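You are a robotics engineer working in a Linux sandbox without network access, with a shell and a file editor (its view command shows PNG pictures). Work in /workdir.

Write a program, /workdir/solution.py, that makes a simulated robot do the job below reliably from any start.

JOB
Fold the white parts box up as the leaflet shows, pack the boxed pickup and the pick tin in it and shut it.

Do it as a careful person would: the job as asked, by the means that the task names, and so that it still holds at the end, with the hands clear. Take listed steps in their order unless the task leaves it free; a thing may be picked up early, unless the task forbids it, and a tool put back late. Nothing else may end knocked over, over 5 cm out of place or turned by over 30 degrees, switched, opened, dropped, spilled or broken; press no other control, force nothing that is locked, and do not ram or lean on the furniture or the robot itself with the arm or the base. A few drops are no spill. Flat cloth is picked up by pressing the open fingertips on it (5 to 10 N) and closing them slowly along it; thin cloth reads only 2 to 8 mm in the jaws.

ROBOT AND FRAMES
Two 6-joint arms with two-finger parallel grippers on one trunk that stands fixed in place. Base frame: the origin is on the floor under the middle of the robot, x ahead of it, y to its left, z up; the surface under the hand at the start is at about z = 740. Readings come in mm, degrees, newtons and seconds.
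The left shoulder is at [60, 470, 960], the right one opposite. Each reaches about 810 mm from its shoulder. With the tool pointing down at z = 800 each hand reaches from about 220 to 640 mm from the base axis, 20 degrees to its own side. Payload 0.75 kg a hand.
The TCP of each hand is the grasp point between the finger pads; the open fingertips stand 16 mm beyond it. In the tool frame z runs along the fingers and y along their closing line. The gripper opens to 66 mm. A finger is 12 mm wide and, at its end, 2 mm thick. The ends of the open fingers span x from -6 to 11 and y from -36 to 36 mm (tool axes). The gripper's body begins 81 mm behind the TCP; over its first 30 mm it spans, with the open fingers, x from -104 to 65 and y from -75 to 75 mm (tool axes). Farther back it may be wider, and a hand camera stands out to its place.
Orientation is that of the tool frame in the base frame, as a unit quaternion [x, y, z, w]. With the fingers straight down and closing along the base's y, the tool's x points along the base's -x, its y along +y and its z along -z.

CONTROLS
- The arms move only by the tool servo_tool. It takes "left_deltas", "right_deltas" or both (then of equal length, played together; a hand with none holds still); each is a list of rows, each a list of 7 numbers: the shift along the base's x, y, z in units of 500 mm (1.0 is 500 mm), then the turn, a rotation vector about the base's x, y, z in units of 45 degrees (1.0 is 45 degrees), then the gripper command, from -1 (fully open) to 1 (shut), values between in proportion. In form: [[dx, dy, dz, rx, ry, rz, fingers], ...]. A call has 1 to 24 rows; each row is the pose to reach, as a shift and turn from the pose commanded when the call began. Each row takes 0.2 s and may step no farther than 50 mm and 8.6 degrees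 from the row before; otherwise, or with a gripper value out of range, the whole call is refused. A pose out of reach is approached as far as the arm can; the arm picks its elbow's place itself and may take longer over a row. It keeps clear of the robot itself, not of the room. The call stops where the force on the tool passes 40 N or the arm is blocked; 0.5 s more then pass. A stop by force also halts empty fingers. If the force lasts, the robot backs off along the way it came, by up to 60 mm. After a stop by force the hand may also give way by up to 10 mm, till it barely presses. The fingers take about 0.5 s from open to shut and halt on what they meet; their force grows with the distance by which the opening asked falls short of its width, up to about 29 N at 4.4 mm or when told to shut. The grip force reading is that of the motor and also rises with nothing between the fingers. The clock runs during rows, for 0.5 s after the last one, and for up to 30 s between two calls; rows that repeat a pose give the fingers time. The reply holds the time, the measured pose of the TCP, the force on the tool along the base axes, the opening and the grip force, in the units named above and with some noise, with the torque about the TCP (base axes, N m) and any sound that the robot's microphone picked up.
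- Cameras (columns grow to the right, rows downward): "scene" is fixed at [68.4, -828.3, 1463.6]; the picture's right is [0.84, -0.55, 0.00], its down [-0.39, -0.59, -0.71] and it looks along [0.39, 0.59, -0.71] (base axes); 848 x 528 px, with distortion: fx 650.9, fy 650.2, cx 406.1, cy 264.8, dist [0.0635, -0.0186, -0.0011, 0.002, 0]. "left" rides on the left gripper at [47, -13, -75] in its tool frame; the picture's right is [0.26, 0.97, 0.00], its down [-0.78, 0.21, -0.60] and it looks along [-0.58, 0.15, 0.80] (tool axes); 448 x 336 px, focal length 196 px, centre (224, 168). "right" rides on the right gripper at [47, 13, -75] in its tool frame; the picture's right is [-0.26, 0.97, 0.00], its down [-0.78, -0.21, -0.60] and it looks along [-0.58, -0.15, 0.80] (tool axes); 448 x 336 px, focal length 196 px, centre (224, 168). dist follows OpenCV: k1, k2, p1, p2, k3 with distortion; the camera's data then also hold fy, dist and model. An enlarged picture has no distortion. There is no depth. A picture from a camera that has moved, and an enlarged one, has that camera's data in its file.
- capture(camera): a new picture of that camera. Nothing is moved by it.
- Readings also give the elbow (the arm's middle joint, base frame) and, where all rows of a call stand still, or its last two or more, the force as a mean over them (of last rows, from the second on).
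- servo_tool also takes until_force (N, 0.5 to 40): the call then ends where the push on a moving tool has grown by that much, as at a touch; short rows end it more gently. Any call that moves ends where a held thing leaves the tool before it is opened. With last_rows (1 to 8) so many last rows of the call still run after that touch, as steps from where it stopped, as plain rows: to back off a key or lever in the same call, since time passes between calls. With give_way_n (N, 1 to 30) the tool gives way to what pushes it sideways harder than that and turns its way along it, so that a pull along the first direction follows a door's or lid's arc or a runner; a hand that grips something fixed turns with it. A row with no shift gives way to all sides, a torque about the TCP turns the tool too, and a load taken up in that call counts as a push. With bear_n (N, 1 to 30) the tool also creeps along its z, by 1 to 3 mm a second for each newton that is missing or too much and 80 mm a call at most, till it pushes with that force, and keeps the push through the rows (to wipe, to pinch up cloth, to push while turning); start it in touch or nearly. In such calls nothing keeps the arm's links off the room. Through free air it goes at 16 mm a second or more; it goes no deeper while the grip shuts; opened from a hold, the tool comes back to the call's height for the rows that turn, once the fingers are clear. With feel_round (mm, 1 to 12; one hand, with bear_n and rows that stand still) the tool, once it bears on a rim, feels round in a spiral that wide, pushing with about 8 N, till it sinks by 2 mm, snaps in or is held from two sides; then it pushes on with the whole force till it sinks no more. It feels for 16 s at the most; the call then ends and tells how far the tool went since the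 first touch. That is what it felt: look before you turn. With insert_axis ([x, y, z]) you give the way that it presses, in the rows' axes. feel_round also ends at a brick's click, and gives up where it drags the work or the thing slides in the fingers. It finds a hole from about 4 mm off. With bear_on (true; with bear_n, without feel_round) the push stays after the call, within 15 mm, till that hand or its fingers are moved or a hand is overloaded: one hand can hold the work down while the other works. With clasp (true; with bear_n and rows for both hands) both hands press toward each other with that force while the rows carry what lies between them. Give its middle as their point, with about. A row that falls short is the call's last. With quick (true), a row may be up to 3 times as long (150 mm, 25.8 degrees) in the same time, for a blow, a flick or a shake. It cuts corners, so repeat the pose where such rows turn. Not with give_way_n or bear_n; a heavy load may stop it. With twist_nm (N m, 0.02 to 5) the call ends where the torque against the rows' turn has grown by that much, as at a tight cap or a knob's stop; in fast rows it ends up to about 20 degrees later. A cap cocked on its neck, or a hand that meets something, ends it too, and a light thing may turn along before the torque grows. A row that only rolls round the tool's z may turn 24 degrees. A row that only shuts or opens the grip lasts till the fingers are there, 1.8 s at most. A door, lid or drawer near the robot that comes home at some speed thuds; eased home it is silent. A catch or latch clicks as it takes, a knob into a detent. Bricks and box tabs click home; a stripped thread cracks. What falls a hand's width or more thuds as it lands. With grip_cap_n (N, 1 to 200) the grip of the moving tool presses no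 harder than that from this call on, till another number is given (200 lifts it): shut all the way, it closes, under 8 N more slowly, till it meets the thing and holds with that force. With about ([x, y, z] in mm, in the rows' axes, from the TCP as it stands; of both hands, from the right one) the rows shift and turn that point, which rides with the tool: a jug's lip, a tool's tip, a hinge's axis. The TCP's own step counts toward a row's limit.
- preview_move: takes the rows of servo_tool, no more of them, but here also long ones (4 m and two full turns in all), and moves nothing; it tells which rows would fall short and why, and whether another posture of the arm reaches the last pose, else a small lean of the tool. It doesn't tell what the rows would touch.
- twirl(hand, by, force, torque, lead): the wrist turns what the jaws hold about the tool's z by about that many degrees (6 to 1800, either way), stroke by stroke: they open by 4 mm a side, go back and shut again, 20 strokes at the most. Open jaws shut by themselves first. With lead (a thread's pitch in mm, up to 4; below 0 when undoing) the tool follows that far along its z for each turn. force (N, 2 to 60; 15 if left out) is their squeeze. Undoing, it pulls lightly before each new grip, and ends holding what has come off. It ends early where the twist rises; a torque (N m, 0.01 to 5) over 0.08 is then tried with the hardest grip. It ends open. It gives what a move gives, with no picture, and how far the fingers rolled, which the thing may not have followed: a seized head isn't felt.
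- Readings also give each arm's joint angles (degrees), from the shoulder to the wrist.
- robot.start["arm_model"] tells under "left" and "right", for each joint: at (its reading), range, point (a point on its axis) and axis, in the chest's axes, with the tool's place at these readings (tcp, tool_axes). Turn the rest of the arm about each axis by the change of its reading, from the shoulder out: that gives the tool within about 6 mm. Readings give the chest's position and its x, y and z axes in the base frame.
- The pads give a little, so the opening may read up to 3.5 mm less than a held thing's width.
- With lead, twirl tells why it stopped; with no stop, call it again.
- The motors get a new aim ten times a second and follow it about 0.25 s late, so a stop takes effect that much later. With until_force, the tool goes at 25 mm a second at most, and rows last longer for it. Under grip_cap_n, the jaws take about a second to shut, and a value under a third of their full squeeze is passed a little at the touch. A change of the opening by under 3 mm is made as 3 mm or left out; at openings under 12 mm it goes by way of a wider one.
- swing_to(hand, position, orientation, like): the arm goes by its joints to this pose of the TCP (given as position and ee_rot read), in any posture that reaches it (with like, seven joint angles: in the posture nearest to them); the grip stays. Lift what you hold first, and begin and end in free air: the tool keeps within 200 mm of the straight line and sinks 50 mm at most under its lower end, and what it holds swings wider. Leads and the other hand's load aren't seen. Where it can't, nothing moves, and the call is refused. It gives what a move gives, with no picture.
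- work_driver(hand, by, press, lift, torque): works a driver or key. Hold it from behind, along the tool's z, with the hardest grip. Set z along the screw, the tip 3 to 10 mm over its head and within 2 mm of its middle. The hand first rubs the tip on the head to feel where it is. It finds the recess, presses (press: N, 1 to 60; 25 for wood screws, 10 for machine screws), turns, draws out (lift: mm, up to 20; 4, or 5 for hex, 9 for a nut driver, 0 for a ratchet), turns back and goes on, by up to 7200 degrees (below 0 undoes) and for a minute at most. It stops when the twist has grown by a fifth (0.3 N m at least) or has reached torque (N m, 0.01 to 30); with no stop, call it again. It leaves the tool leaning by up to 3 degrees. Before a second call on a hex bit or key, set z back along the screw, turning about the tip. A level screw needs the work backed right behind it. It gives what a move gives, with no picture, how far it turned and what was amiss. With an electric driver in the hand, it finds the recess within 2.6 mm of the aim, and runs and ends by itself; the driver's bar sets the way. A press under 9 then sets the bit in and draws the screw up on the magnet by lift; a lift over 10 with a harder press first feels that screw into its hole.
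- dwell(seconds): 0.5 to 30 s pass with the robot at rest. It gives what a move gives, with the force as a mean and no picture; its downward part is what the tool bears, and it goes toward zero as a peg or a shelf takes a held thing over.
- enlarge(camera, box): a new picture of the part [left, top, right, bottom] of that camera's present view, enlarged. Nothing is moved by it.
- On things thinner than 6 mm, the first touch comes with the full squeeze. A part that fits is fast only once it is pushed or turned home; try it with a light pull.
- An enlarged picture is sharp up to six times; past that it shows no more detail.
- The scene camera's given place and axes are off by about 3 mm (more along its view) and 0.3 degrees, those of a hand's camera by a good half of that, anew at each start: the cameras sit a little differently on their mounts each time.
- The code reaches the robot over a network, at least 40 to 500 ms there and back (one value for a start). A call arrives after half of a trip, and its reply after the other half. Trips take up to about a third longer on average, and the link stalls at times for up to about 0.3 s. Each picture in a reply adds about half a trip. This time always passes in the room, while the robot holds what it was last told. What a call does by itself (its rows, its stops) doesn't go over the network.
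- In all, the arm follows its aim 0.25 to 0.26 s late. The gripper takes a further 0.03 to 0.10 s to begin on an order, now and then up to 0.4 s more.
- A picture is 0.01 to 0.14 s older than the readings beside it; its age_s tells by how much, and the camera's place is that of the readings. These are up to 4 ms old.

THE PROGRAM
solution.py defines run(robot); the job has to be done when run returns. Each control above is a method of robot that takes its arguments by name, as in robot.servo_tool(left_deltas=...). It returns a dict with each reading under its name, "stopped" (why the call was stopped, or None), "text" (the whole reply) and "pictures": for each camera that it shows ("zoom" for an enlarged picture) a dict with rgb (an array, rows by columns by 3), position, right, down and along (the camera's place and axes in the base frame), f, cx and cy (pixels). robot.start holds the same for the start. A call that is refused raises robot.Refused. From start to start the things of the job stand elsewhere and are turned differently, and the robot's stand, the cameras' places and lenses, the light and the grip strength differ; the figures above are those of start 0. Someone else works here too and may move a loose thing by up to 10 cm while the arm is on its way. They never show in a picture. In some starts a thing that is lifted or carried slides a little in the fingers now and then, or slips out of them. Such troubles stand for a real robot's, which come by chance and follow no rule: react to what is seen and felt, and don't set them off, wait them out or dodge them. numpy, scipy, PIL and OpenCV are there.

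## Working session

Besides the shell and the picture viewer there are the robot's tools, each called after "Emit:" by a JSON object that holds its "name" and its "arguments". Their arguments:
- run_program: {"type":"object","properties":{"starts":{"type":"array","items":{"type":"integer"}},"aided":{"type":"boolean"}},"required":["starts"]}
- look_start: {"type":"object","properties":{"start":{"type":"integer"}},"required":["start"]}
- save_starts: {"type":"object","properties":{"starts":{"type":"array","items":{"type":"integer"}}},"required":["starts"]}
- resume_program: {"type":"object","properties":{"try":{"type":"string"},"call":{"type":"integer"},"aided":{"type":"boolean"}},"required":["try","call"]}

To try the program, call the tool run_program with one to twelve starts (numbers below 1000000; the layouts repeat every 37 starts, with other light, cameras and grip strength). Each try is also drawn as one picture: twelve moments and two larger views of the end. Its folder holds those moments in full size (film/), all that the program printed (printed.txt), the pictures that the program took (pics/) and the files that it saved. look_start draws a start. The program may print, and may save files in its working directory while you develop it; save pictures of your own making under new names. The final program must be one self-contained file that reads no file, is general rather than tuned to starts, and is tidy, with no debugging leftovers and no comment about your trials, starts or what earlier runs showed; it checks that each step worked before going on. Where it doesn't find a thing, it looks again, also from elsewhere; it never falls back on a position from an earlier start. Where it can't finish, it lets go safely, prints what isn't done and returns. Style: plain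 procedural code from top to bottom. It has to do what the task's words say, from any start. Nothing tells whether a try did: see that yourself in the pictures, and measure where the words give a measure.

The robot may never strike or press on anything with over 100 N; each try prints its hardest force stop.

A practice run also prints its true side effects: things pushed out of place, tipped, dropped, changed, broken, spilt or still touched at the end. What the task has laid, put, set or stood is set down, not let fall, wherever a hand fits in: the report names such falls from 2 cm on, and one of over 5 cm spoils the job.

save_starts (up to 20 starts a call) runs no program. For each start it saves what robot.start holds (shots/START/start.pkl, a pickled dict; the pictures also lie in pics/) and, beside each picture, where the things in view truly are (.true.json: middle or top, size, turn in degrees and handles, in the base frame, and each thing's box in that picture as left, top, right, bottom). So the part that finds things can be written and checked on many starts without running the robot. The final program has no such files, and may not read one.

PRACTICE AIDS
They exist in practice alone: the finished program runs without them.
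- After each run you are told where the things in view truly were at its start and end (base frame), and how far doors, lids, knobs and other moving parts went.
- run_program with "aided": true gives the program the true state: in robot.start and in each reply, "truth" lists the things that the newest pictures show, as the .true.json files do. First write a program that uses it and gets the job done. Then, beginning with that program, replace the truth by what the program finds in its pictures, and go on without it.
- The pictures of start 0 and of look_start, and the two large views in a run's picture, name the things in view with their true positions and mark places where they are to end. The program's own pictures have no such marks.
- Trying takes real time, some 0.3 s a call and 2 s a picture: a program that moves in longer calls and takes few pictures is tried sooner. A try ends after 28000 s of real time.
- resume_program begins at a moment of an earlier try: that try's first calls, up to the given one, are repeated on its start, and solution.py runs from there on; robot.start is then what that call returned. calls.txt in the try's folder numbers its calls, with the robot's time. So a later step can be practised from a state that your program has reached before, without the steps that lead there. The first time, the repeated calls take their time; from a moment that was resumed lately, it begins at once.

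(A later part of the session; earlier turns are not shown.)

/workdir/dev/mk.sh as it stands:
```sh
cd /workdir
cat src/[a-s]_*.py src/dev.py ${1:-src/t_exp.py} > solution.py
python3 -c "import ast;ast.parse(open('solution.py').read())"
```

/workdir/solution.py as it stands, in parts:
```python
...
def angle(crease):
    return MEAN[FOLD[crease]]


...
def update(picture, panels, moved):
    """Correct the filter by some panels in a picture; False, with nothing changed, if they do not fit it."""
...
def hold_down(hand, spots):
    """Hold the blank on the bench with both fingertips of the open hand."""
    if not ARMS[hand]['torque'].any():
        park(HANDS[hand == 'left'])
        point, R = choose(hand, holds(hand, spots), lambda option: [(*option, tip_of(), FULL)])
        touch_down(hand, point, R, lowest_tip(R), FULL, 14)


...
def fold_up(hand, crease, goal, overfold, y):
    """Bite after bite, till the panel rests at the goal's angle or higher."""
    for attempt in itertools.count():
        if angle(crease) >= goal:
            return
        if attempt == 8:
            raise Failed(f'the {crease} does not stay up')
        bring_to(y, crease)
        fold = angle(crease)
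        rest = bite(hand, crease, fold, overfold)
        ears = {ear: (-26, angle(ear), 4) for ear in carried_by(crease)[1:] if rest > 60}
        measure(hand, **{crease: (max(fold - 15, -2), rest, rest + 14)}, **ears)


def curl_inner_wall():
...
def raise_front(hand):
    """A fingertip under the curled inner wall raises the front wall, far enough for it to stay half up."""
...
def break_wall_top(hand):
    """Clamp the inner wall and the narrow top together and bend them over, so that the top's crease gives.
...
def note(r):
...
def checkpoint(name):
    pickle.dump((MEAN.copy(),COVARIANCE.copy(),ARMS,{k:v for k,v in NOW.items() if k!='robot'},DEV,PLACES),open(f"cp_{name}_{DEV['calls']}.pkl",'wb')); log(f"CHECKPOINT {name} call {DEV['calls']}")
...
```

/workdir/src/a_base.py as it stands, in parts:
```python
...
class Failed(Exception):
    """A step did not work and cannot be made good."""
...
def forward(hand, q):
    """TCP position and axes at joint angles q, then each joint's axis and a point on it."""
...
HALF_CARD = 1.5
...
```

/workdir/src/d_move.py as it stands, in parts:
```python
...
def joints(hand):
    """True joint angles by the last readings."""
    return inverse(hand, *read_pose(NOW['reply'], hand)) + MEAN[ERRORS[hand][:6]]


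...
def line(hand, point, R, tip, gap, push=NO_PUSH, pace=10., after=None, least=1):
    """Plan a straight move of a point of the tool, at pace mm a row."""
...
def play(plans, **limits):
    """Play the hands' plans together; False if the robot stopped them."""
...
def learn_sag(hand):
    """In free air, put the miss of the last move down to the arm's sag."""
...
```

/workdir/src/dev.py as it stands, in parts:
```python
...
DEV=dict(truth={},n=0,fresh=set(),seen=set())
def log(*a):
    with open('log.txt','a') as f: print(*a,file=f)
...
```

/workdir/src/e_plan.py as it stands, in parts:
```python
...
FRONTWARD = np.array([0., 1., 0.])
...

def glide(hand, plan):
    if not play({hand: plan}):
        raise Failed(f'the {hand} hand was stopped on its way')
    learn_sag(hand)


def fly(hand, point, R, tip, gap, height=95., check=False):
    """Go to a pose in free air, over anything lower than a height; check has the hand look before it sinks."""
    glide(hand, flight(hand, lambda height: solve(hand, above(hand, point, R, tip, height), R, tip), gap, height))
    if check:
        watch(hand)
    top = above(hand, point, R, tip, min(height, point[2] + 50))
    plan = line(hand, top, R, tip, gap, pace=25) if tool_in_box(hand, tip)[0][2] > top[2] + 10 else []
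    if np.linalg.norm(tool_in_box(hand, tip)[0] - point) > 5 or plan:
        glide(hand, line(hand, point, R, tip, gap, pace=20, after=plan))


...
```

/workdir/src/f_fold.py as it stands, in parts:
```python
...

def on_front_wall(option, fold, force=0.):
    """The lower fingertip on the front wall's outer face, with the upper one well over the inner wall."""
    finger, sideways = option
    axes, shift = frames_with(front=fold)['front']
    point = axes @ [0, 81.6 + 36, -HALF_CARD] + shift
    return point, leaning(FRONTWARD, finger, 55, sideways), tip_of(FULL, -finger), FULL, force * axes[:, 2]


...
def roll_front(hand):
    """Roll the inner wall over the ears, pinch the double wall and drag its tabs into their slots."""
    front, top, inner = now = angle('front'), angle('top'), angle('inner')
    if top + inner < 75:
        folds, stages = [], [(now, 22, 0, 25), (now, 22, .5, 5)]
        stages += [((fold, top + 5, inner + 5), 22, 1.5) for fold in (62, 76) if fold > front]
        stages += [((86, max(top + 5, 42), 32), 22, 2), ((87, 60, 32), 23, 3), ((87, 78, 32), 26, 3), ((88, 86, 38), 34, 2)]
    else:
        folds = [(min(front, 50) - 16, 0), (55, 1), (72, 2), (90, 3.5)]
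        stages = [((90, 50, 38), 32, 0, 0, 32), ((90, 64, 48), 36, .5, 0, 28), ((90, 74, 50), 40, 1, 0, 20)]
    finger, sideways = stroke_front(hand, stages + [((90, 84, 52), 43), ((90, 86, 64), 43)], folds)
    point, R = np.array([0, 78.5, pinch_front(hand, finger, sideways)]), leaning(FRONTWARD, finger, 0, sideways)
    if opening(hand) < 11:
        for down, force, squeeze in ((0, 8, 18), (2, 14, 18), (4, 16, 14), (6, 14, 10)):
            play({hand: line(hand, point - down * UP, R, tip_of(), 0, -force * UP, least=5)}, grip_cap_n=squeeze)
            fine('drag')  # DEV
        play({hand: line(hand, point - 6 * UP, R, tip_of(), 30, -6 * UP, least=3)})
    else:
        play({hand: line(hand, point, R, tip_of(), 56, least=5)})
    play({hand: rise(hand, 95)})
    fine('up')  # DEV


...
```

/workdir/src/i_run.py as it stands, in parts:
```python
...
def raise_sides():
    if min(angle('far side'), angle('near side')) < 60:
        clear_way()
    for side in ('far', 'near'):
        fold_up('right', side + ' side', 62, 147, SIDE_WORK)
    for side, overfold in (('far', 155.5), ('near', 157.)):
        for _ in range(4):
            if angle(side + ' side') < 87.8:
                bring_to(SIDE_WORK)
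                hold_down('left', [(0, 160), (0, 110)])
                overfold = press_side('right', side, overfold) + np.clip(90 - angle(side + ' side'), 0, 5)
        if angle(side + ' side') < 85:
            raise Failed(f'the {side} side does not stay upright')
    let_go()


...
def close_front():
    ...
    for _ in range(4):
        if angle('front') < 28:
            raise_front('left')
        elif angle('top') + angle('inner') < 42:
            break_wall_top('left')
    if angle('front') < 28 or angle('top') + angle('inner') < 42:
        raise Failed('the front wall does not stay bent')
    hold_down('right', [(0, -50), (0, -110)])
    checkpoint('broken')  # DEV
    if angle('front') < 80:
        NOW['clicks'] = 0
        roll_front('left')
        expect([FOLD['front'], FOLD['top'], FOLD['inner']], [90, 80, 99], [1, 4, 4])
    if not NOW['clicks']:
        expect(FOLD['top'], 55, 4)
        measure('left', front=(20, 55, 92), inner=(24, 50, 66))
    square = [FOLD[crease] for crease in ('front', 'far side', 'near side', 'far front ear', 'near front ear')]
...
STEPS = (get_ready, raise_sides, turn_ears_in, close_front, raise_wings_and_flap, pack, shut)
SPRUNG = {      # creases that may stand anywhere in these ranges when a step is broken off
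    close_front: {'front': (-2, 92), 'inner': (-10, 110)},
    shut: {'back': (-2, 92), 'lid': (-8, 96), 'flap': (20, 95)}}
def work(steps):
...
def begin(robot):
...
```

```bash
cd /workdir; cut -c1-170 runs/054_start0/log.txt | head -75
```

```text
RESTORE /workdir/runs/052_start0/cp_broken_523.pkl 1197.7 1197.7
  look95 s202/252 s228/283 F=53~3(51) I=110~5(47) Eff=95~1(89) Efn=96~1(90) Ebn=94~1(86) box=[376.2 -41.   -0.4] off=[-2.8  0.  -0.4] BAD
STEP close_front 0
  slide [376.2 -41.   -0.4] [392. -35.   0.] {'right': 25}
  look96 r56/109 I=110~5(47) Eff=95~1(89) Efn=96~1(90) Ebn=94~1(86) box=[375.1 -40.7  -0.1] off=[-3.9  0.3 -0.1] BAD
  look97 s364/549 I=109~5(46) box=[391.2 -34.5  -1.1] off=[-2.8  0.5 -0.1] BAD
  choose right margin 25 
  look98 r171/256 I=109~5(46) Eff=94~0(89) Efn=96~1(90) Ebn=94~1(86) box=[391.2 -34.5  -1.2] off=[-2.8  0.5 -0.2] BAD
CHECKPOINT curled call 545
CHECKPOINT broken call 545
  choose left margin 25 (-1, 10)
  look99 l110/208 I=109~5(46) Eff=94~1(89) Efn=96~1(90) Ebn=94~1(79) box=[389.9 -36.2  -1.5] off=[-3.1 -1.2 -0.5] BAD
    . l #549 tip=[ 15.1 105.6  45. ] miss=[15.1  2.2 14.8] F=[2 8 5] w=65.6/0.1 | Sf=80 Sn=81 Eff=146 Efn=147 Ebn=79 F=44 T=99 I=44 box=398,-41,-2 t0
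    . l #550 tip=[14.7 89.8 54.3] miss=[14.7 -4.3 19.1] F=[5 5 5] w=65.6/0.0 | Sf=78 Sn=79 Eff=158 Efn=159 F=66 T=90 I=46
    . l #551 tip=[-16.4  60.3  43.9] miss=[-16.4 -22.8   6.4] F=[-3  3  2] w=65.9/0.0 | Sf=75 Sn=76 Eff=136 Efn=137 F=45 T=81 I=59
    . l #552 tip=[-17.5  27.   61.6] miss=[-17.5 -17.3   2.1] F=[-4  2  3] w=47.7/0.0 | Eff=105 Efn=105 F=26 T=84 I=67
    . l #553 tip=[-18.1  25.9  45.3] miss=[-18.1 -15.4   1.9] F=[-3  3  2] w=44.2/0.1 | Eff=99 Efn=99 F=22
    . l #554 tip=[-18.2  26.6  33.8] miss=[-18.2 -14.3   0.6] F=[-3  2  4] w=44.2/0.0 | Eff=97 Efn=97 F=17 T=90 I=74
    . l #555 tip=[-18.1  27.4  25.6] miss=[-18.1 -16.3   2.4] F=[-4  4  2] w=41.0/0.0 | F=18 T=93
    . l #556 tip=[-18.5  34.2  17.7] miss=[-18.5 -17.7   1.3] F=[-3  4  2] w=31.7/0.1 | F=17 T=90 I=71
pinch -2 tip=[-15.8  55.1  17.6] lean=-2.1 F=[-7. 10.  2.] w=27.5/0.0 F=22.1 T=56.7 I=46.6 [398.0, -41.0, 741.0] 0
pinch 2 tip=[-20.1  53.1  17.4] lean=2.1 F=[ 6. -7. -2.] w=19.5/0.0 F=22.1 T=56.7 I=46.6 [398.0, -41.0, 741.0] 0
pinch 6 tip=[-18.8  58.2  17.8] lean=6.0 F=[ 4. -5. -2.] w=11.5/0.0 F=22.1 T=56.7 I=46.6 [398.0, -41.0, 741.0] 0
pinch 6 tip=[-18.8  61.1  17.6] lean=6.1 F=[ 6. -5. -2.] w=0.0/23.3 F=22.1 T=56.7 I=46.6 [398.0, -41.0, 741.0] 0
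pinch 0 tip=[-18.7  63.2  16.6] lean=0.3 F=[-5.  5.  0.] w=0.0/23.0 F=22.1 T=56.7 I=46.6 [398.0, -41.0, 741.0] 0
drag tip=[-17.5  67.9   8.3] lean=-0.9 F=[1. 0. 2.] w=0.0/22.1 F=22.1 T=56.7 I=46.6 [398.0, -41.0, 741.0] 0
drag tip=[-16.8  69.3   4.6] lean=-1.1 F=[1. 0. 9.] w=0.0/22.8 F=22.1 T=56.7 I=46.6 [398.0, -41.0, 741.0] 0
drag tip=[-16.7  69.4   4.5] lean=-1.2 F=[-4.  6. 13.] w=0.0/22.9 F=22.1 T=56.7 I=46.6 [398.0, -41.0, 741.0] 0
drag tip=[-16.6  69.3   4.4] lean=-1.1 F=[-1.  2. 16.] w=0.0/22.2 F=22.1 T=56.7 I=46.6 [398.0, -41.0, 741.0] 0
up tip=[-38.3  49.6  99.9] lean=-0.4 F=[-1.  0. -1.] w=30.1/0.0 F=22.0 T=52.6 I=43.7 [398.0, -40.0, 741.0] 0
  look100 s205/299 l37/72 s206/300 l97/203 F=60~3(22) I=26~4(44) Sf=89~0(74) Sn=92~0(74) Ebn=94~1(79) box=[395.1 -39.7  -1.6] off=[-2.9  0.3 -0.6] BAD
FAILED the tabs do not click home
STEP close_front 1
  look101 s239/439 s284/515 F=37~4(22) I=31~4(44) box=[394.9 -39.6  -1.6] off=[-3.1  0.4 -0.6] BAD
  choose right margin 25 
  look102 r123/250 F=37~4(22) I=31~4(44) Sf=89~1(74) Sn=92~1(74) Ebn=94~1(79) box=[394.1 -40.3  -1.7] off=[-3.9 -0.3 -0.7] BAD
CHECKPOINT curled call 581
CHECKPOINT broken call 581
  choose left margin 25 (-1, 10)
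  look103 NOFIT l59/181 F=37~4(22) I=31~4(44) Sf=89~1(74) Sn=92~1(74) Ebn=94~1(79) box=[394.1 -40.3  -1.7] off=[-3.9 -0.3 -0.7]
  look104 s198/295 F=37~4(22) I=31~4(44) Sf=88~1(74) Sn=91~1(74) Ebn=95~1(79) box=[394.9 -39.5  -1.5] off=[-3.1  0.5 -0.5] BAD
    . l #586 tip=[  3.7 105.7  29.1] miss=[ 3.7  2.3 -1. ] F=[ 0  1 -1] w=65.9/0.1 | Sn=74 Eff=94 Efn=93 F=13 T=88 I=66
    . l #587 tip=[ 0.8 93.1 36.5] miss=[ 0.8 -1.1  1.2] F=[-1  1  0] w=65.9/0.0 | Eff=96 Efn=96 F=20 T=86 I=64
    . l #588 tip=[-2.8 78.5 36.8] miss=[-2.8 -4.6 -0.7] F=[-2  3  3] w=65.9/0.0 | Eff=103 Efn=103 F=24 I=65
    . l #589 tip=[-2.9 43.3 55.1] miss=[-2.9 -1.  -4.4] F=[-3  1  2] w=47.4/0.1 | Sn=75 Eff=94 Efn=94 F=14 T=90 I=72
    . l #590 tip=[-2.4 41.7 38.6] miss=[-2.4  0.3 -4.7] F=[-5  2  3] w=44.2/0.1 | F=12 T=93 I=74
    . l #591 tip=[-2.3 41.1 28.6] miss=[-2.3  0.2 -4.6] F=[-4  3  3] w=43.8/0.1 | F=11 T=98 I=79
    . l #592 tip=[-2.2 43.  19.9] miss=[-2.2 -0.7 -3.3] F=[-2  2  2] w=40.6/0.1 | T=102 I=80
    . l #593 tip=[-3.2 50.1 13.6] miss=[-3.2 -1.8 -2.8] F=[0 0 3] w=31.4/0.1 | F=14
pinch -2 tip=[-3.1 66.2  9.6] lean=-2.0 F=[-7.  5.  3.] w=28.2/0.0 F=14.0 T=103.0 I=79.2 [398.0, -40.0, 741.0] 0
pinch 2 tip=[-3.2 66.9 12.1] lean=1.8 F=[ 6. -7. -0.] w=19.8/0.1 F=16.5 T=103.5 I=76.1 [398.0, -40.0, 741.0] 0
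pinch 6 tip=[-3.3 69.8 11.4] lean=6.1 F=[ 7. -9. -2.] w=11.5/0.0 F=12.2 T=101.4 I=75.8 [398.0, -40.0, 741.0] 0
pinch 6 tip=[-1.7 75.6 10.4] lean=5.7 F=[ 7. -7. -3.] w=0.0/20.6 F=15.9 T=101.0 I=75.9 [398.0, -40.0, 741.0] 0
pinch 0 tip=[-1.5 76.7 10.6] lean=0.1 F=[-4.  2.  2.] w=0.0/20.3 F=15.0 T=101.2 I=76.3 [398.0, -40.0, 741.0] 0
drag tip=[-1.4 78.4  5.5] lean=-0.4 F=[ 1. -2.  8.] w=0.0/20.2 F=11.6 T=101.5 I=82.1 [398.0, -40.0, 741.0] 0
drag tip=[-1.4 78.   4.2] lean=-0.6 F=[ 3. -2. 16.] w=0.0/20.1 F=10.4 T=101.2 I=82.4 [398.0, -40.0, 741.0] 0
drag tip=[-1.3 78.   4. ] lean=-0.5 F=[ 2. -2. 19.] w=0.0/19.9 F=10.2 T=101.2 I=82.5 [398.0, -40.0, 741.0] 0
drag tip=[-1.2 77.9  4.1] lean=-0.7 F=[ 0. -0. 19.] w=0.0/20.4 F=10.1 T=101.2 I=82.5 [398.0, -40.0, 741.0] 0
up tip=[-8.6 70.1 92.7] lean=0.1 F=[-0. -1. -3.] w=30.1/0.1 F=14.8 T=60.4 I=51.7 [395.0, -36.0, 741.0] 0
  look105 s214/300 l2/21 s225/312 l80/134 F=15~1(15) T=56~3(60) I=56~3(52) Sf=88~0(74) Sn=92~0(74) Ebn=95~0(79) box=[391.9 -35.7   0.6] off=[-3.1  0.3 -0.4] BAD
FAILED the tabs do not click home
```

```bash
cd /workdir; python3 - <<'E'
p='src/f_fold.py'; s=open(p).read()
s=s.replace('''def on_front_wall(option, fold, force=0.):''','''def on_front_wall(option, fold, force=0., off=0.):''')
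s=s.replace('''    point = axes @ [0, 81.6 + 36, -HALF_CARD] + shift
''','''    point = axes @ [0, 81.6 + 36, -HALF_CARD] + shift + off * FRONTWARD
''')
s=s.replace('''folds = [(min(front, 50) - 16, 0), (55, 1), (72, 2), (90, 3.5)]''','''folds = [(40, 0, 36), (40, 0), (55, 1), (72, 2), (90, 3.5)]''')
open(p,'w').write(s)
p='src/i_run.py'; s=open(p).read()
s=s.replace("'inner': (-10, 110)}","'inner': (-10, 66)}")
open(p,'w').write(s)
p='src/e_plan.py'; s=open(p).read()
s=s.replace('''def glide(hand, plan):
    if not play({hand: plan}):
        raise Failed(f'the {hand} hand was stopped on its way')
    learn_sag(hand)
''','''def glide(hand, plan, most=99.):
    """Move through free air, to end no farther than so many mm off."""
    if not play({hand: plan}):
        raise Failed(f'the {hand} hand was stopped on its way')
    miss = np.linalg.norm(forward(hand, joints(hand))[0] - forward(hand, plan[-1][0])[0])
    if most < 99 and miss > 5: log(f'   glide miss {miss:.1f}')  # DEV
    if miss > most:
        raise Failed(f'the {hand} hand meets something on its way')
    learn_sag(hand)
''')
s=s.replace("glide(hand, line(hand, point, R, tip, gap, pace=20, after=plan))","glide(hand, line(hand, point, R, tip, gap, pace=20, after=plan), 11)")
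open(p,'w').write(s)
E
sh dev/mk.sh
```

```text
(no output)
```

Emit:
{"name": "resume_program", "arguments": {"try": "runs/052_start0", "call": 523, "aided": true}}

```text
start 0: the program ran to its end; ended at 1354 s after 72 calls; force stops 0; side effects: none; picture: runs/055_start0/film.png
truly, at the start (base frame, mm): white parts box middle [440.0, -264.0, 741.0], turned 179.0 degrees; boxed pickup middle [420.0, 114.0, 750.0], turned 105.0 degrees; white parts box inside top [440.0, -266.0, 743.0], turned 179.0 degrees; pick tin middle [436.0, -1.0, 749.0], turned -179.0 degrees; white parts box back wall middle [438.0, -372.0, 741.0], turned to -0.0 degrees (shut 90.0, open 0.0); white parts box inner wall middle [442.0, -100.0, 741.0], turned to -0.0 degrees (shut 90.0, open 0.0); white parts box lid middle [437.0, -474.0, 741.0], turned to 0.0 degrees (shut 90.0, open 0.0); white parts box wall top middle [442.0, -128.0, 741.0], turned to -0.0 degrees (shut 90.0, open 0.0); white parts box right front ear middle [329.0, -155.0, 741.0], turned to -0.0 degrees (shut 90.0, open 0.0); white parts box right back ear middle [326.0, -370.0, 741.0], turned to 0.0 degrees (shut 90.0, open 0.0); white parts box right lid wing middle [335.0, -475.0, 741.0], turned to 0.0 degrees (shut 90.0, open 0.0); white parts box left back ear middle [550.0, -373.0, 741.0], turned to 0.0 degrees (shut 90.0, open 0.0); white parts box left lid wing middle [539.0, -478.0, 741.0], turned to 0.0 degrees (shut 90.0, open 0.0); white parts box front wall middle [441.0, -157.0, 741.0], turned to -0.0 degrees (shut 90.0, open 0.0); white parts box lid flap middle [436.0, -571.0, 741.0], turned to 0.0 degrees (shut 90.0, open 0.0); white parts box right side middle [328.0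, -263.0, 741.0], turned to 0.0 degrees (shut 90.0, open 0.0)
truly, at the end (base frame, mm): white parts box middle [394.0, -36.0, 742.0], turned 179.0 degrees; boxed pickup middle [316.0, 227.0, 753.0], turned -179.0 degrees; white parts box inside top [394.0, -38.0, 743.0], turned 179.0 degrees; pick tin middle [514.0, 210.0, 749.0], turned 171.0 degrees; red jack plug middle [423.0, 377.0, 747.0], turned -90.0 degrees; green power lead middle [340.0, 276.0, 742.0]; bush nut middle [291.0, -705.0, 753.0], turned -90.0 degrees; bush nut middle [291.0, -747.0, 753.0], turned -90.0 degrees; green power plug middle [433.0, 302.0, 746.0], turned -91.0 degrees; peg board middle [274.0, -810.0, 749.0], turned -90.0 degrees; green power plug middle [431.0, 239.0, 746.0], turned -95.0 degrees; machine head middle [276.0, -983.0, 759.0], turned 90.0 degrees; machine head middle [276.0, -1038.0, 759.0], turned 90.0 degrees; wiring chart middle [736.0, 550.0, 873.0], turned -90.0 degrees
truly, parts that move: white parts box back wall turns from 90 (shut) to 0 (open) degrees: -0 at the start, -0.7 to 0.1 on the way, -0.1 at the end; white parts box inner wall turns from 90 (shut) to 0 (open) degrees: -0 at the start, -0 to 109.5 on the way, 86.9 at the end; white parts box lid turns from 90 (shut) to 0 (open) degrees: 0 at the start, -0.1 to 0.1 on the way, 0.1 at the end; white parts box wall top turns from 90 (shut) to 0 (open) degrees: -0 at the start, -0 to 92.3 on the way, 92.3 at the end; white parts box right front ear turns from 90 (shut) to 0 (open) degrees: -0 at the start, -0 to 90.3 on the way, 89.6 at the end; white parts box right back ear turns from 90 (shut) to 0 (open) degrees: 0 at the start, 0 to 85.5 on the way, 78.5 at the end; white parts box right lid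 wing turns from 90 (shut) to 0 (open) degrees: 0 at the start, 0 to 0.3 on the way, 0.3 at the end; white parts box left back ear turns from 90 (shut) to 0 (open) degrees: 0 at the start, 0 to 94.4 on the way, 94.3 at the end
```

```bash
cd /workdir; cut -c1-170 runs/055_start0/log.txt | head -48; python3 - <<'E'
import json,glob
E
```

```text
RESTORE /workdir/runs/052_start0/cp_broken_523.pkl 1197.7 1197.7
  look95 s202/252 s224/284 F=28~4(51) I=57~3(47) Eff=95~1(89) Efn=96~1(90) Ebn=94~1(86) box=[376.2 -41.   -0.4] off=[-2.8 -0.  -0.4] BAD
STEP close_front 0
  slide [376.2 -41.   -0.4] [392. -35.   0.] {'right': 25}
  look96 r60/105 F=28~4(51) I=57~3(47) Eff=95~1(89) Efn=96~1(90) Ebn=94~1(85) box=[374.9 -40.4  -0.1] off=[-4.1  0.6 -0.1] BAD
  look97 s355/531 I=57~3(46) box=[390.5 -34.9  -1.1] off=[-3.5  0.1 -0.1] BAD
  choose right margin 25 
  look98 r162/246 F=28~4(50) I=57~3(46) Eff=94~0(89) Efn=96~1(90) Ebn=94~1(85) box=[390.5 -35.1  -1.2] off=[-3.5 -0.1 -0.2] BAD
CHECKPOINT curled call 545
CHECKPOINT broken call 545
  choose left margin 15 (-1, 10)
  look99 l101/183 F=30~1(50) I=55~2(46) Eff=94~1(89) Efn=96~1(90) Ebn=94~1(79) box=[389.5 -36.3  -1.5] off=[-3.5 -1.3 -0.5] BAD
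    . l #549 tip=[ -1.6 110.5  21.8] miss=[-1.6  0.3 -1.6] F=[-2  2  1] w=65.9/0.1 | Ebn=79 F=50 T=55 I=46 box=393,-35,-1 t0
    . l #550 tip=[ -1.9 102.3  29.9] miss=[-1.9 -1.2 -0.3] F=[ 0 -1 -3] w=65.9/0.0 | F=55
    . l #551 tip=[-1.8 92.6 36.5] miss=[-1.8 -1.5  1.2] F=[ 1  1 -4] w=65.9/0.0 | F=75
    . l #552 tip=[-0.3 83.  38.8] miss=[-0.3 -0.1  1.3] F=[-4  7  3] w=65.9/0.0 | F=90
    . l #553 tip=[ 2.1 47.6 58.5] miss=[ 2.1  3.2 -1. ] F=[-4  5  4] w=47.4/0.7 | F=84
    . l #554 tip=[ 1.4 44.8 43.1] miss=[ 1.4  3.4 -0.3] F=[-3  4  2] w=43.5/0.7 | F=83 T=68 I=53
    . l #555 tip=[ 1.7 43.1 33.3] miss=[1.7 2.2 0.1] F=[-4  4  3] w=43.5/0.7 | F=84 I=62
    . l #556 tip=[ 0.9 45.  23.8] miss=[0.9 1.3 0.6] F=[-4  5  4] w=39.0/1.2 | F=86 T=71 I=70
    . l #557 tip=[-1.6 51.3 16.4] miss=[-1.6 -0.5 -0. ] F=[-2  3  2] w=31.4/0.0 | F=88 T=84 I=67
pinch -2 tip=[-1.4 68.9 14.6] lean=-2.0 F=[-6.  7.  1.] w=28.2/1.3 F=88.4 T=87.3 I=69.5 [394.0, -36.0, 741.0] 0
   STOP stopped in row 5 (left hand): the held thing left the tool; the commanded pose is now the measured one
pinch 2 tip=[-1.1 72.6 15.1] lean=1.5 F=[ 2. -1.  4.] w=17.6/21.0 F=88.8 T=80.5 I=86.6 [394.0, -37.0, 741.0] 0
   STOP stopped in row 5 (left hand): the held thing left the tool; the commanded pose is now the measured one
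pinch 6 tip=[-0.2 76.  15.8] lean=5.6 F=[-1.  1.  1.] w=9.9/21.4 F=89.8 T=69.6 I=108.8 [395.0, -37.0, 741.0] 0
pinch 6 tip=[-1.4 78.  16. ] lean=5.9 F=[-0. -2. -4.] w=9.0/28.9 F=89.9 T=70.6 I=109.5 [394.0, -36.0, 742.0] 0
pinch 0 tip=[-0.5 78.2 15.2] lean=-0.1 F=[-6.  6.  3.] w=8.3/28.4 F=90.0 T=78.1 I=102.3 [394.0, -36.0, 741.0] 0
drag tip=[-0.3 78.2 15. ] lean=-0.2 F=[ 1. -2. 16.] w=8.6/17.9 F=89.7 T=79.1 I=101.3 [394.0, -36.0, 741.0] 0
   >> heard: click, click
drag tip=[-0.2 78.  14.7] lean=-0.4 F=[-1.  1. 22.] w=8.6/18.3 F=90.3 T=79.9 I=100.6 [394.0, -36.0, 741.0] 0
drag tip=[ 0.4 78.1  9.9] lean=-0.3 F=[ 1. -1. 20.] w=9.0/15.8 F=90.2 T=79.9 I=100.5 [394.0, -36.0, 741.0] 0
drag tip=[-0.4 77.9  4.7] lean=-0.4 F=[ 4. -4. 13.] w=9.0/9.2 F=89.6 T=80.7 I=99.7 [394.0, -36.0, 741.0] 0
up tip=[-0.4 83.7 93.7] lean=-0.7 F=[ 0. -1. -3.] w=29.8/0.0 F=89.5 T=80.6 I=98.5 [395.0, -37.0, 741.0] 0
  choose left margin 25 
  look100 l90/164 Ebn=93~1(79) box=[391.6 -37.5  -1.7] off=[-3.4 -0.5  0.3] BAD
lock tip=[47.2 72.4 55.6] lean=8.4 F=[ 6. -5. 28.] w=0.0/0.1 F=89.4 T=90.8 I=88.4 [394.0, -36.0, 742.0] 0
  choose left margin 25 
  look101 l93/121 T=80~3(91) I=100~3(88) Ebn=94~1(78) box=[391.8 -36.5  -1.3] off=[-2.2 -0.5 -0.3] BAD
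lock tip=[-46.9  77.1  54.2] lean=-0.1 F=[ 2. -2. 32.] w=0.0/0.0 F=89.5 T=92.2 I=87.0 [394.0, -36.0, 742.0] 0
CHECKPOINT close_front call 595
```

```bash
cd /workdir; python3 - <<'E'
p='src/i_run.py'; s=open(p).read()
a=s.index('    for _ in range(4):\n        if angle(\'front\') < 28:'); b=s.index("    checkpoint('broken')")
s=s[:a]+'''    for attempt in itertools.count():
        curl = angle('top') + angle('inner')
        if curl >= 75 or curl >= 42 and angle('front') >= 28:
            break
        if attempt == 5:
            raise Failed('the front wall does not stay bent')
        if angle('front') < 28:
            raise_front('left')
        else:
            break_wall_top('left')
        hold_down('right', [(0, -50), (0, -110)])
'''+s[b:]
open(p,'w').write(s)
E
cat > src/t_exp.py <<'E'
def run(robot):
    DEV.update(most=3); note(robot.start); DEV['calls']=0
    begin(robot); work(STEPS)
E
sh dev/mk.sh; sed -n '/^def close_front/,/^def raise_wings/p' solution.py
```

```text
def close_front():
    if angle('front') < 10:
        curl_inner_wall()
    bring_to(FRONT_WORK)
    hold_down('right', [(0, -50), (0, -110)])
    checkpoint('curled')  # DEV
    for attempt in itertools.count():
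        curl = angle('top') + angle('inner')
        if curl >= 75 or curl >= 42 and angle('front') >= 28:
            break
        if attempt == 5:
            raise Failed('the front wall does not stay bent')
        if angle('front') < 28:
            raise_front('left')
        else:
            break_wall_top('left')
        hold_down('right', [(0, -50), (0, -110)])
    checkpoint('broken')  # DEV
    if angle('front') < 80:
        NOW['clicks'] = 0
        roll_front('left')
        expect([FOLD['front'], FOLD['top'], FOLD['inner']], [90, 80, 99], [1, 4, 4])
    if not NOW['clicks']:
        expect(FOLD['top'], 55, 4)
        measure('left', front=(20, 55, 92), inner=(24, 50, 66))
    square = [FOLD[crease] for crease in ('front', 'far side', 'near side', 'far front ear', 'near front ear')]
    if angle('front') > 80:
        expect(square, 89.5, .7)
    if angle('front') < 80 or not lock_front('left'):
        raise Failed('the tabs do not click home')
    expect(square + [FOLD['top'], FOLD['inner']], 89.7, .3)
    let_go()


def raise_wings_and_flap():
```

Emit:
{"name": "run_program", "arguments": {"starts": [37,39,43,46,49,51,1,3,16,17,18,19], "aided": true}}

```text
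start 37: the program ran to its end; ended at 2072 s after 1054 calls; force stops 0; side effects: none; picture: runs/056_start37/film.png
truly, at the start (base frame, mm): white parts box middle [440.0, -264.0, 741.0], turned 179.0 degrees; boxed pickup middle [420.0, 114.0, 750.0], turned 105.0 degrees; white parts box inside top [440.0, -266.0, 743.0], turned 179.0 degrees; pick tin middle [436.0, -1.0, 749.0], turned -179.0 degrees; white parts box back wall middle [438.0, -372.0, 741.0], turned to -0.0 degrees (shut 90.0, open 0.0); white parts box lid middle [437.0, -474.0, 741.0], turned to 0.0 degrees (shut 90.0, open 0.0); white parts box left back ear middle [550.0, -373.0, 741.0], turned to 0.0 degrees (shut 90.0, open 0.0); white parts box left lid wing middle [539.0, -478.0, 741.0], turned to 0.0 degrees (shut 90.0, open 0.0); white parts box right back ear middle [326.0, -370.0, 741.0], turned to 0.0 degrees (shut 90.0, open 0.0); white parts box right lid wing middle [335.0, -475.0, 741.0], turned to 0.0 degrees (shut 90.0, open 0.0); white parts box lid flap middle [436.0, -571.0, 741.0], turned to 0.0 degrees (shut 90.0, open 0.0); white parts box left side middle [552.0, -266.0, 741.0], turned to 0.0 degrees (shut 90.0, open 0.0); white parts box right side middle [328.0, -263.0, 741.0], turned to 0.0 degrees (shut 90.0, open 0.0); white parts box front wall middle [441.0, -157.0, 741.0], turned to -0.0 degrees (shut 90.0, open 0.0); white parts box left front ear middle [553.0, -158.0, 741.0], turned to -0.0 degrees (shut 90.0, open 0.0); white parts box right front ear middle [329.0, -155.0, 741.0], turned to -0.0 degrees (shut 90.0, open 0.0)
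truly, at the end (base frame, mm): white parts box middle [404.0, -34.0, 741.0], turned -180.0 degrees; boxed pickup middle [367.0, -42.0, 753.0], turned -90.0 degrees; white parts box inside top [404.0, -35.0, 743.0], turned -180.0 degrees; pick tin middle [440.0, -42.0, 752.0], turned 22.0 degrees; green power lead middle [345.0, 267.0, 743.0]; bush nut middle [291.0, -705.0, 753.0], turned -90.0 degrees; white parts box lid flap middle [405.0, -166.0, 936.0], turned to 76.2 degrees (shut 90.0, open 0.0); white parts box right lid wing middle [324.0, -150.0, 859.0], turned to 92.8 degrees (shut 90.0, open 0.0); white parts box lid middle [405.0, -169.0, 852.0], turned to 33.1 degrees (shut 90.0, open 0.0); bush nut middle [291.0, -747.0, 753.0], turned -90.0 degrees; green power plug middle [441.0, 235.0, 746.0], turned -91.0 degrees; bush nut middle [291.0, -789.0, 753.0], turned -90.0 degrees; white parts box left lid wing middle [487.0, -150.0, 859.0], turned to 89.8 degrees (shut 90.0, open 0.0); white parts box back wall middle [405.0, -134.0, 759.0], turned to 44.2 degrees (shut 90.0, open 0.0); peg board middle [274.0, -810.0, 749.0], turned -90.0 degrees; white parts box right back ear middle [346.0, -110.0, 767.0], turned to 93.6 degrees (shut 90.0, open 0.0)
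truly, parts that move: white parts box back wall turns from 90 (shut) to 0 (open) degrees: -0 at the start, -0.5 to 90.6 on the way, 44.2 at the end; white parts box lid turns from 90 (shut) to 0 (open) degrees: 0 at the start, -0.3 to 64.9 on the way, 33.1 at the end; white parts box left back ear turns from 90 (shut) to 0 (open) degrees: 0 at the start, -39.1 to 172 on the way, 93.4 at the end; white parts box left lid wing turns from 90 (shut) to 0 (open) degrees: 0 at the start, 0 to 172 on the way, 89.8 at the end; white parts box right back ear turns from 90 (shut) to 0 (open) degrees: 0 at the start, -49.4 to 172 on the way, 93.6 at the end; white parts box right lid wing turns from 90 (shut) to 0 (open) degrees: 0 at the start, 0 to 172 on the way, 92.8 at the end; white parts box lid flap turns from 90 (shut) to 0 (open) degrees: 0 at the start, 0 to 139 on the way, 76.2 at the end; white parts box left side turns from 90 (shut) to 0 (open) degrees: 0 at the start, 0 to 152 on the way, 89.5 at the end
carrying the pickup: it comes down on something
carrying the pickup: it comes down on something
carrying the pickup: it comes down on something
carrying the pickup: it comes down on something
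shut: the lid does not stay shut
shut: the box does not slide to its place
shut: the box does not slide to its place
shut: the box does not slide to its place

start 39: the program ran to its end; ended at 2094 s after 919 calls; force stops 2, the hardest at 41 N; side effects: po box lid is still touched; picture: runs/056_start39/film.png
truly, at the start (base frame, mm): white parts box middle [472.0, -159.0, 741.0], turned 171.0 degrees; boxed pickup middle [593.0, 163.0, 750.0], turned 171.0 degrees; white parts box inside top [472.0, -160.0, 743.0], turned 171.0 degrees; pick tin middle [315.0, 100.0, 749.0], turned -12.0 degrees; white parts box right side middle [361.0, -141.0, 741.0], turned to -0.0 degrees (shut 90.0, open 0.0); white parts box right back ear middle [344.0, -246.0, 741.0], turned to 0.0 degrees (shut 90.0, open 0.0); white parts box back wall middle [455.0, -264.0, 741.0], turned to -0.0 degrees (shut 90.0, open 0.0); white parts box right front ear middle [379.0, -35.0, 741.0], turned to -0.0 degrees (shut 90.0, open 0.0); white parts box front wall middle [489.0, -53.0, 741.0], turned to -0.0 degrees (shut 90.0, open 0.0); white parts box right lid wing middle [338.0, -352.0, 741.0], turned to 0.0 degrees (shut 90.0, open 0.0); white parts box wall top middle [494.0, -24.0, 741.0], turned to -0.0 degrees (shut 90.0, open 0.0); white parts box lid middle [439.0, -365.0, 741.0], turned to 0.0 degrees (shut 90.0, open 0.0); white parts box left side middle [583.0, -177.0, 741.0], turned to 0.0 degrees (shut 90.0, open 0.0); red jack plug middle [423.0, 477.0, 747.0], turned -90.0 degrees; white parts box left back ear middle [566.0, -282.0, 741.0], turned to 0.0 degrees (shut 90.0, open 0.0); white parts box inner wall middle [498.0, 4.0,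 741.0], turned to -0.0 degrees (shut 90.0, open 0.0)
truly, at the end (base frame, mm): white parts box middle [413.0, -11.0, 741.0], turned -179.0 degrees; white parts box inside top [413.0, -12.0, 743.0], turned -179.0 degrees; white parts box lid middle [413.0, -18.0, 789.0], turned to 94.9 degrees (shut 90.0, open 0.0); white parts box back wall middle [415.0, -93.0, 767.0], turned to 87.6 degrees (shut 90.0, open 0.0); white parts box left lid wing middle [495.0, -14.0, 769.0], turned to 91.6 degrees (shut 90.0, open 0.0); white parts box left side middle [500.0, -9.0, 767.0], turned to 90.0 degrees (shut 90.0, open 0.0); white parts box right lid wing middle [332.0, -17.0, 769.0], turned to 91.1 degrees (shut 90.0, open 0.0); white parts box lid flap middle [412.0, 59.0, 765.0], turned to 85.0 degrees (shut 90.0, open 0.0); white parts box wall top middle [412.0, 68.0, 792.0], turned to 94.6 degrees (shut 90.0, open 0.0); white parts box right side middle [327.0, -12.0, 767.0], turned to 89.9 degrees (shut 90.0, open 0.0); white parts box inner wall middle [412.0, 64.0, 767.0], turned to 84.6 degrees (shut 90.0, open 0.0); white parts box front wall middle [411.0, 71.0, 767.0], turned to 89.5 degrees (shut 90.0, open 0.0); bush nut middle [291.0, -605.0, 753.0], turned -90.0 degrees; bush nut middle [291.0, -647.0, 753.0], turned -90.0 degrees; bush nut middle [291.0, -689.0, 753.0], turned -90.0 degrees; peg board middle [274.0, -710.0, 749.0], turned -90.0 degrees
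truly, parts that move: white parts box right side turns from 90 (shut) to 0 (open) degrees: -0 at the start, -0 to 156.7 on the way, 89.9 at the end; white parts box right back ear turns from 90 (shut) to 0 (open) degrees: 0 at the start, -56.2 to 172 on the way, 89.5 at the end; white parts box back wall turns from 90 (shut) to 0 (open) degrees: -0 at the start, -0.8 to 90.6 on the way, 87.6 at the end; white parts box right front ear turns from 90 (shut) to 0 (open) degrees: -0 at the start, -55.9 to 172 on the way, 89.6 at the end; white parts box front wall turns from 90 (shut) to 0 (open) degrees: -0 at the start, -0.2 to 90.6 on the way, 89.5 at the end; white parts box right lid wing turns from 90 (shut) to 0 (open) degrees: 0 at the start, 0 to 172 on the way, 91.1 at the end; white parts box wall top turns from 90 (shut) to 0 (open) degrees: -0 at the start, -0.2 to 97.3 on the way, 94.6 at the end; white parts box lid turns from 90 (shut) to 0 (open) degrees: 0 at the start, -0.2 to 94.9 on the way, 94.9 at the end
carrying the pickup: it comes down on something
pack: it comes down on something
shut: the lid does not stay shut
shut: the box does not slide to its place
shut: the left hand meets something on its way

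start 43: the program ran to its end; ended at 2244 s after 943 calls; force stops 3, the hardest at 40 N; side effects: none; picture: runs/056_start43/film.png
truly, at the start (base frame, mm): white parts box middle [381.0, -161.0, 741.0], turned -148.0 degrees; boxed pickup middle [424.0, 248.0, 750.0], turned -179.0 degrees; white parts box inside top [382.0, -162.0, 743.0], turned -148.0 degrees; pick tin middle [406.0, 114.0, 749.0], turned 8.0 degrees; green power plug middle [433.0, 338.0, 745.0], turned -90.0 degrees; white parts box right side middle [286.0, -221.0, 741.0], turned to -0.0 degrees (shut 90.0, open 0.0); white parts box left front ear middle [418.0, -10.0, 741.0], turned to -0.0 degrees (shut 90.0, open 0.0); white parts box right front ear middle [229.0, -130.0, 741.0], turned to -0.0 degrees (shut 90.0, open 0.0); white parts box front wall middle [324.0, -70.0, 741.0], turned to -0.0 degrees (shut 90.0, open 0.0); white parts box wall top middle [308.0, -46.0, 741.0], turned to -0.0 degrees (shut 90.0, open 0.0); white parts box inner wall middle [293.0, -22.0, 741.0], turned to -0.0 degrees (shut 90.0, open 0.0); green power lead middle [340.0, 371.0, 743.0]; white parts box right back ear middle [344.0, -311.0, 741.0], turned to 0.0 degrees (shut 90.0, open 0.0); white parts box back wall middle [439.0, -251.0, 741.0], turned to -0.0 degrees (shut 90.0, open 0.0); white parts box left side middle [476.0, -100.0, 741.0], turned to 0.0 degrees (shut 90.0, open 0.0); green power plug middle [433.0, 402.0, 745.0], turned -90.0 degrees
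truly, at the end (base frame, mm): white parts box middle [361.0, 1.0, 741.0], turned -179.0 degrees; boxed pickup middle [320.0, 12.0, 753.0], turned -96.0 degrees; white parts box inside top [361.0, 0.0, 743.0], turned -179.0 degrees; pick tin middle [404.0, 11.0, 752.0], turned 69.0 degrees; green power lead middle [340.0, 371.0, 743.0]; bush nut middle [291.0, -605.0, 753.0], turned -90.0 degrees; bush nut middle [291.0, -647.0, 753.0], turned -90.0 degrees; green power plug middle [433.0, 338.0, 745.0], turned -90.0 degrees; bush nut middle [291.0, -689.0, 753.0], turned -90.0 degrees; peg board middle [274.0, -710.0, 749.0], turned -90.0 degrees; white parts box lid middle [364.0, -126.0, 838.0], turned to 68.0 degrees (shut 90.0, open 0.0); white parts box lid flap middle [363.0, -107.0, 924.0], turned to 61.3 degrees (shut 90.0, open 0.0); white parts box right lid wing middle [284.0, -108.0, 841.0], turned to 98.6 degrees (shut 90.0, open 0.0); white parts box left lid wing middle [444.0, -105.0, 841.0], turned to 92.5 degrees (shut 90.0, open 0.0); white parts box back wall middle [363.0, -104.0, 751.0], turned to 22.8 degrees (shut 90.0, open 0.0); white parts box right back ear middle [304.0, -75.0, 767.0], turned to 95.9 degrees (shut 90.0, open 0.0)
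truly, parts that move: white parts box right side turns from 90 (shut) to 0 (open) degrees: -0 at the start, -0 to 156.8 on the way, 89.8 at the end; white parts box left front ear turns from 90 (shut) to 0 (open) degrees: -0 at the start, -34.6 to 172 on the way, 89.6 at the end; white parts box right front ear turns from 90 (shut) to 0 (open) degrees: -0 at the start, -56.6 to 172 on the way, 89.6 at the end; white parts box front wall turns from 90 (shut) to 0 (open) degrees: -0 at the start, -0.2 to 90.6 on the way, 89.5 at the end; white parts box wall top turns from 90 (shut) to 0 (open) degrees: -0 at the start, -0.3 to 97.8 on the way, 94.3 at the end; white parts box inner wall turns from 90 (shut) to 0 (open) degrees: -0 at the start, -0 to 109.1 on the way, 84.8 at the end; white parts box right back ear turns from 90 (shut) to 0 (open) degrees: 0 at the start, -56.9 to 172 on the way, 95.9 at the end; white parts box back wall turns from 90 (shut) to 0 (open) degrees: -0 at the start, -0.8 to 90.6 on the way, 22.8 at the end
shut: the lid does not stay shut
shut: the box is not where it was
shut: the box does not slide to its place
shut: the box does not slide to its place

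start 46: the program ran to its end; ended at 1385 s after 700 calls; force stops 0; side effects: none; picture: runs/056_start46/film.png
truly, at the start (base frame, mm): white parts box middle [406.0, -213.0, 741.0], turned -171.0 degrees; boxed pickup middle [608.0, 135.0, 750.0], turned -8.0 degrees; white parts box inside top [406.0, -215.0, 743.0], turned -171.0 degrees; pick tin middle [423.0, 111.0, 749.0], turned -96.0 degrees; white parts box inner wall middle [380.0, -50.0, 741.0], turned to -0.0 degrees (shut 90.0, open 0.0); white parts box right side middle [295.0, -231.0, 741.0], turned to -0.0 degrees (shut 90.0, open 0.0); white parts box wall top middle [385.0, -78.0, 741.0], turned to -0.0 degrees (shut 90.0, open 0.0); white parts box right back ear middle [312.0, -336.0, 741.0], turned to 0.0 degrees (shut 90.0, open 0.0); white parts box right front ear middle [279.0, -124.0, 741.0], turned to -0.0 degrees (shut 90.0, open 0.0); white parts box back wall middle [423.0, -319.0, 741.0], turned to -0.0 degrees (shut 90.0, open 0.0); white parts box front wall middle [389.0, -107.0, 741.0], turned to -0.0 degrees (shut 90.0, open 0.0); green power lead middle [390.0, 321.0, 743.0]; green power plug middle [483.0, 288.0, 745.0], turned -90.0 degrees; white parts box left side middle [517.0, -195.0, 741.0], turned to 0.0 degrees (shut 90.0, open 0.0); white parts box left front ear middle [500.0, -89.0, 741.0], turned to -0.0 degrees (shut 90.0, open 0.0); white parts box left back ear middle [534.0, -301.0, 741.0], turned to 0.0 degrees (shut 90.0, open 0.0)
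truly, at the end (base frame, mm): white parts box middle [386.0, -31.0, 741.0], turned 180.0 degrees; boxed pickup middle [351.0, -44.0, 753.0], turned -90.0 degrees; white parts box inside top [386.0, -32.0, 743.0], turned 180.0 degrees; pick tin middle [428.0, -25.0, 752.0], turned -71.0 degrees; red jack plug middle [473.0, 427.0, 747.0], turned -90.0 degrees; green power lead middle [390.0, 321.0, 743.0]; bush nut middle [341.0, -655.0, 753.0], turned -90.0 degrees; bush nut middle [341.0, -697.0, 753.0], turned -90.0 degrees; green power plug middle [483.0, 352.0, 745.0], turned -90.0 degrees; green power plug middle [483.0, 288.0, 745.0], turned -90.0 degrees; bush nut middle [341.0, -739.0, 753.0], turned -90.0 degrees; peg board middle [324.0, -760.0, 749.0], turned -90.0 degrees; white parts box back wall middle [386.0, -113.0, 767.0], turned to 87.7 degrees (shut 90.0, open 0.0)
truly, parts that move: white parts box inner wall turns from 90 (shut) to 0 (open) degrees: -0 at the start, -0 to 107.4 on the way, 84.4 at the end; white parts box right side turns from 90 (shut) to 0 (open) degrees: -0 at the start, -0 to 158.4 on the way, 89.8 at the end; white parts box wall top turns from 90 (shut) to 0 (open) degrees: -0 at the start, -0.2 to 95.9 on the way, 94.8 at the end; white parts box right back ear turns from 90 (shut) to 0 (open) degrees: 0 at the start, -61.2 to 172 on the way, 89.5 at the end; white parts box right front ear turns from 90 (shut) to 0 (open) degrees: -0 at the start, -60.9 to 172 on the way, 89.6 at the end; white parts box back wall turns from 90 (shut) to 0 (open) degrees: -0 at the start, -0.4 to 90.6 on the way, 87.7 at the end; white parts box front wall turns from 90 (shut) to 0 (open) degrees: -0 at the start, -0.2 to 90.6 on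 the way, 89.5 at the end; white parts box left side turns from 90 (shut) to 0 (open) degrees: 0 at the start, 0 to 153.8 on the way, 89.8 at the end
raise_wings_and_flap: the right hand was stopped as it pressed

start 49: the program ran to its end; ended at 1498 s after 759 calls; force stops 0; side effects: none; picture: runs/056_start49/film.png
truly, at the start (base frame, mm): white parts box middle [425.0, -79.0, 741.0], turned -175.0 degrees; boxed pickup middle [501.0, 188.0, 750.0], turned -14.0 degrees; white parts box inside top [425.0, -81.0, 743.0], turned -175.0 degrees; pick tin middle [392.0, 169.0, 749.0], turned -171.0 degrees; white parts box inner wall middle [412.0, 85.0, 741.0], turned to -0.0 degrees (shut 90.0, open 0.0); white parts box wall top middle [414.0, 57.0, 741.0], turned to -0.0 degrees (shut 90.0, open 0.0); white parts box front wall middle [416.0, 28.0, 741.0], turned to -0.0 degrees (shut 90.0, open 0.0); white parts box right front ear middle [304.0, 20.0, 741.0], turned to -0.0 degrees (shut 90.0, open 0.0); white parts box right back ear middle [321.0, -194.0, 741.0], turned to 0.0 degrees (shut 90.0, open 0.0); white parts box left front ear middle [528.0, 37.0, 741.0], turned to -0.0 degrees (shut 90.0, open 0.0); white parts box right side middle [313.0, -88.0, 741.0], turned to -0.0 degrees (shut 90.0, open 0.0); white parts box back wall middle [433.0, -186.0, 741.0], turned to -0.0 degrees (shut 90.0, open 0.0); green power lead middle [390.0, 421.0, 743.0]; white parts box right lid wing middle [340.0, -299.0, 741.0], turned to 0.0 degrees (shut 90.0, open 0.0); white parts box lid middle [441.0, -287.0, 741.0], turned to 0.0 degrees (shut 90.0, open 0.0); white parts box left side middle [536.0, -70.0, 741.0], turned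 to 0.0 degrees (shut 90.0, open 0.0)
truly, at the end (base frame, mm): white parts box middle [387.0, -28.0, 741.0], turned 179.0 degrees; boxed pickup middle [354.0, -34.0, 753.0], turned 89.0 degrees; white parts box inside top [386.0, -29.0, 743.0], turned 179.0 degrees; pick tin middle [427.0, -21.0, 752.0], turned -172.0 degrees; bush nut middle [341.0, -555.0, 753.0], turned -90.0 degrees; green power lead middle [390.0, 421.0, 743.0]; bush nut middle [341.0, -597.0, 753.0], turned -90.0 degrees; bush nut middle [341.0, -639.0, 753.0], turned -90.0 degrees; red jack plug middle [473.0, 527.0, 747.0], turned -90.0 degrees; green power plug middle [483.0, 452.0, 745.0], turned -90.0 degrees; peg board middle [324.0, -660.0, 749.0], turned -90.0 degrees; green power plug middle [483.0, 388.0, 745.0], turned -90.0 degrees; white parts box back wall middle [385.0, -110.0, 767.0], turned to 87.7 degrees (shut 90.0, open 0.0); machine head middle [326.0, -833.0, 759.0], turned 90.0 degrees
truly, parts that move: white parts box inner wall turns from 90 (shut) to 0 (open) degrees: -0 at the start, -0.3 to 108.9 on the way, 84.3 at the end; white parts box wall top turns from 90 (shut) to 0 (open) degrees: -0 at the start, -0.3 to 98.1 on the way, 94.9 at the end; white parts box front wall turns from 90 (shut) to 0 (open) degrees: -0 at the start, -0.2 to 90.6 on the way, 89.5 at the end; white parts box right front ear turns from 90 (shut) to 0 (open) degrees: -0 at the start, -58.3 to 172 on the way, 89.6 at the end; white parts box right back ear turns from 90 (shut) to 0 (open) degrees: 0 at the start, -58.6 to 172 on the way, 89.5 at the end; white parts box left front ear turns from 90 (shut) to 0 (open) degrees: -0 at the start, -46.3 to 172 on the way, 89.6 at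 the end; white parts box right side turns from 90 (shut) to 0 (open) degrees: -0 at the start, -0 to 157.6 on the way, 90.8 at the end; white parts box back wall turns from 90 (shut) to 0 (open) degrees: -0 at the start, -0.5 to 90.5 on the way, 87.7 at the end
carrying the pickup: the left hand was stopped on its way

start 51: the program ran to its end; ended at 2026 s after 856 calls; force stops 0; side effects: none; picture: runs/056_start51/film.png
truly, at the start (base frame, mm): white parts box middle [358.0, -42.0, 741.0], turned -149.0 degrees; boxed pickup middle [363.0, 201.0, 750.0], turned -108.0 degrees; white parts box inside top [359.0, -43.0, 743.0], turned -149.0 degrees; pick tin middle [317.0, 329.0, 749.0], turned -109.0 degrees; white parts box right side middle [262.0, -100.0, 741.0], turned to -0.0 degrees (shut 90.0, open 0.0); white parts box back wall middle [414.0, -133.0, 741.0], turned to -0.0 degrees (shut 90.0, open 0.0); white parts box right back ear middle [317.0, -191.0, 741.0], turned to 0.0 degrees (shut 90.0, open 0.0); white parts box front wall middle [303.0, 50.0, 741.0], turned to -0.0 degrees (shut 90.0, open 0.0); white parts box left side middle [454.0, 16.0, 741.0], turned to 0.0 degrees (shut 90.0, open 0.0); white parts box right front ear middle [207.0, -7.0, 741.0], turned to -0.0 degrees (shut 90.0, open 0.0); white parts box left front ear middle [398.0, 108.0, 741.0], turned to -0.0 degrees (shut 90.0, open 0.0); white parts box left back ear middle [509.0, -75.0, 741.0], turned to 0.0 degrees (shut 90.0, open 0.0); white parts box wall top middle [288.0, 75.0, 741.0], turned to -0.0 degrees (shut 90.0, open 0.0); white parts box lid middle [466.0, -221.0, 741.0], turned to 0.0 degrees (shut 90.0, open 0.0);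 white parts box inner wall middle [273.0, 99.0, 741.0], turned to -0.0 degrees (shut 90.0, open 0.0); white parts box right lid wing middle [381.0, -276.0, 741.0], turned to 0.0 degrees (shut 90.0, open 0.0)
truly, at the end (base frame, mm): white parts box middle [395.0, -36.0, 741.0], turned -179.0 degrees; boxed pickup middle [359.0, -40.0, 753.0], turned -89.0 degrees; white parts box inside top [395.0, -37.0, 743.0], turned -179.0 degrees; pick tin middle [431.0, -24.0, 752.0], turned 132.0 degrees; green power lead middle [340.0, 471.0, 743.0]; green power plug middle [433.0, 502.0, 745.0], turned -90.0 degrees; green power plug middle [433.0, 438.0, 745.0], turned -90.0 degrees; red jack plug middle [423.0, 577.0, 747.0], turned -90.0 degrees; peg board middle [274.0, -610.0, 749.0], turned -90.0 degrees; machine head middle [276.0, -783.0, 759.0], turned 90.0 degrees; machine head middle [276.0, -838.0, 759.0], turned 90.0 degrees; machine head middle [276.0, -893.0, 759.0], turned 90.0 degrees
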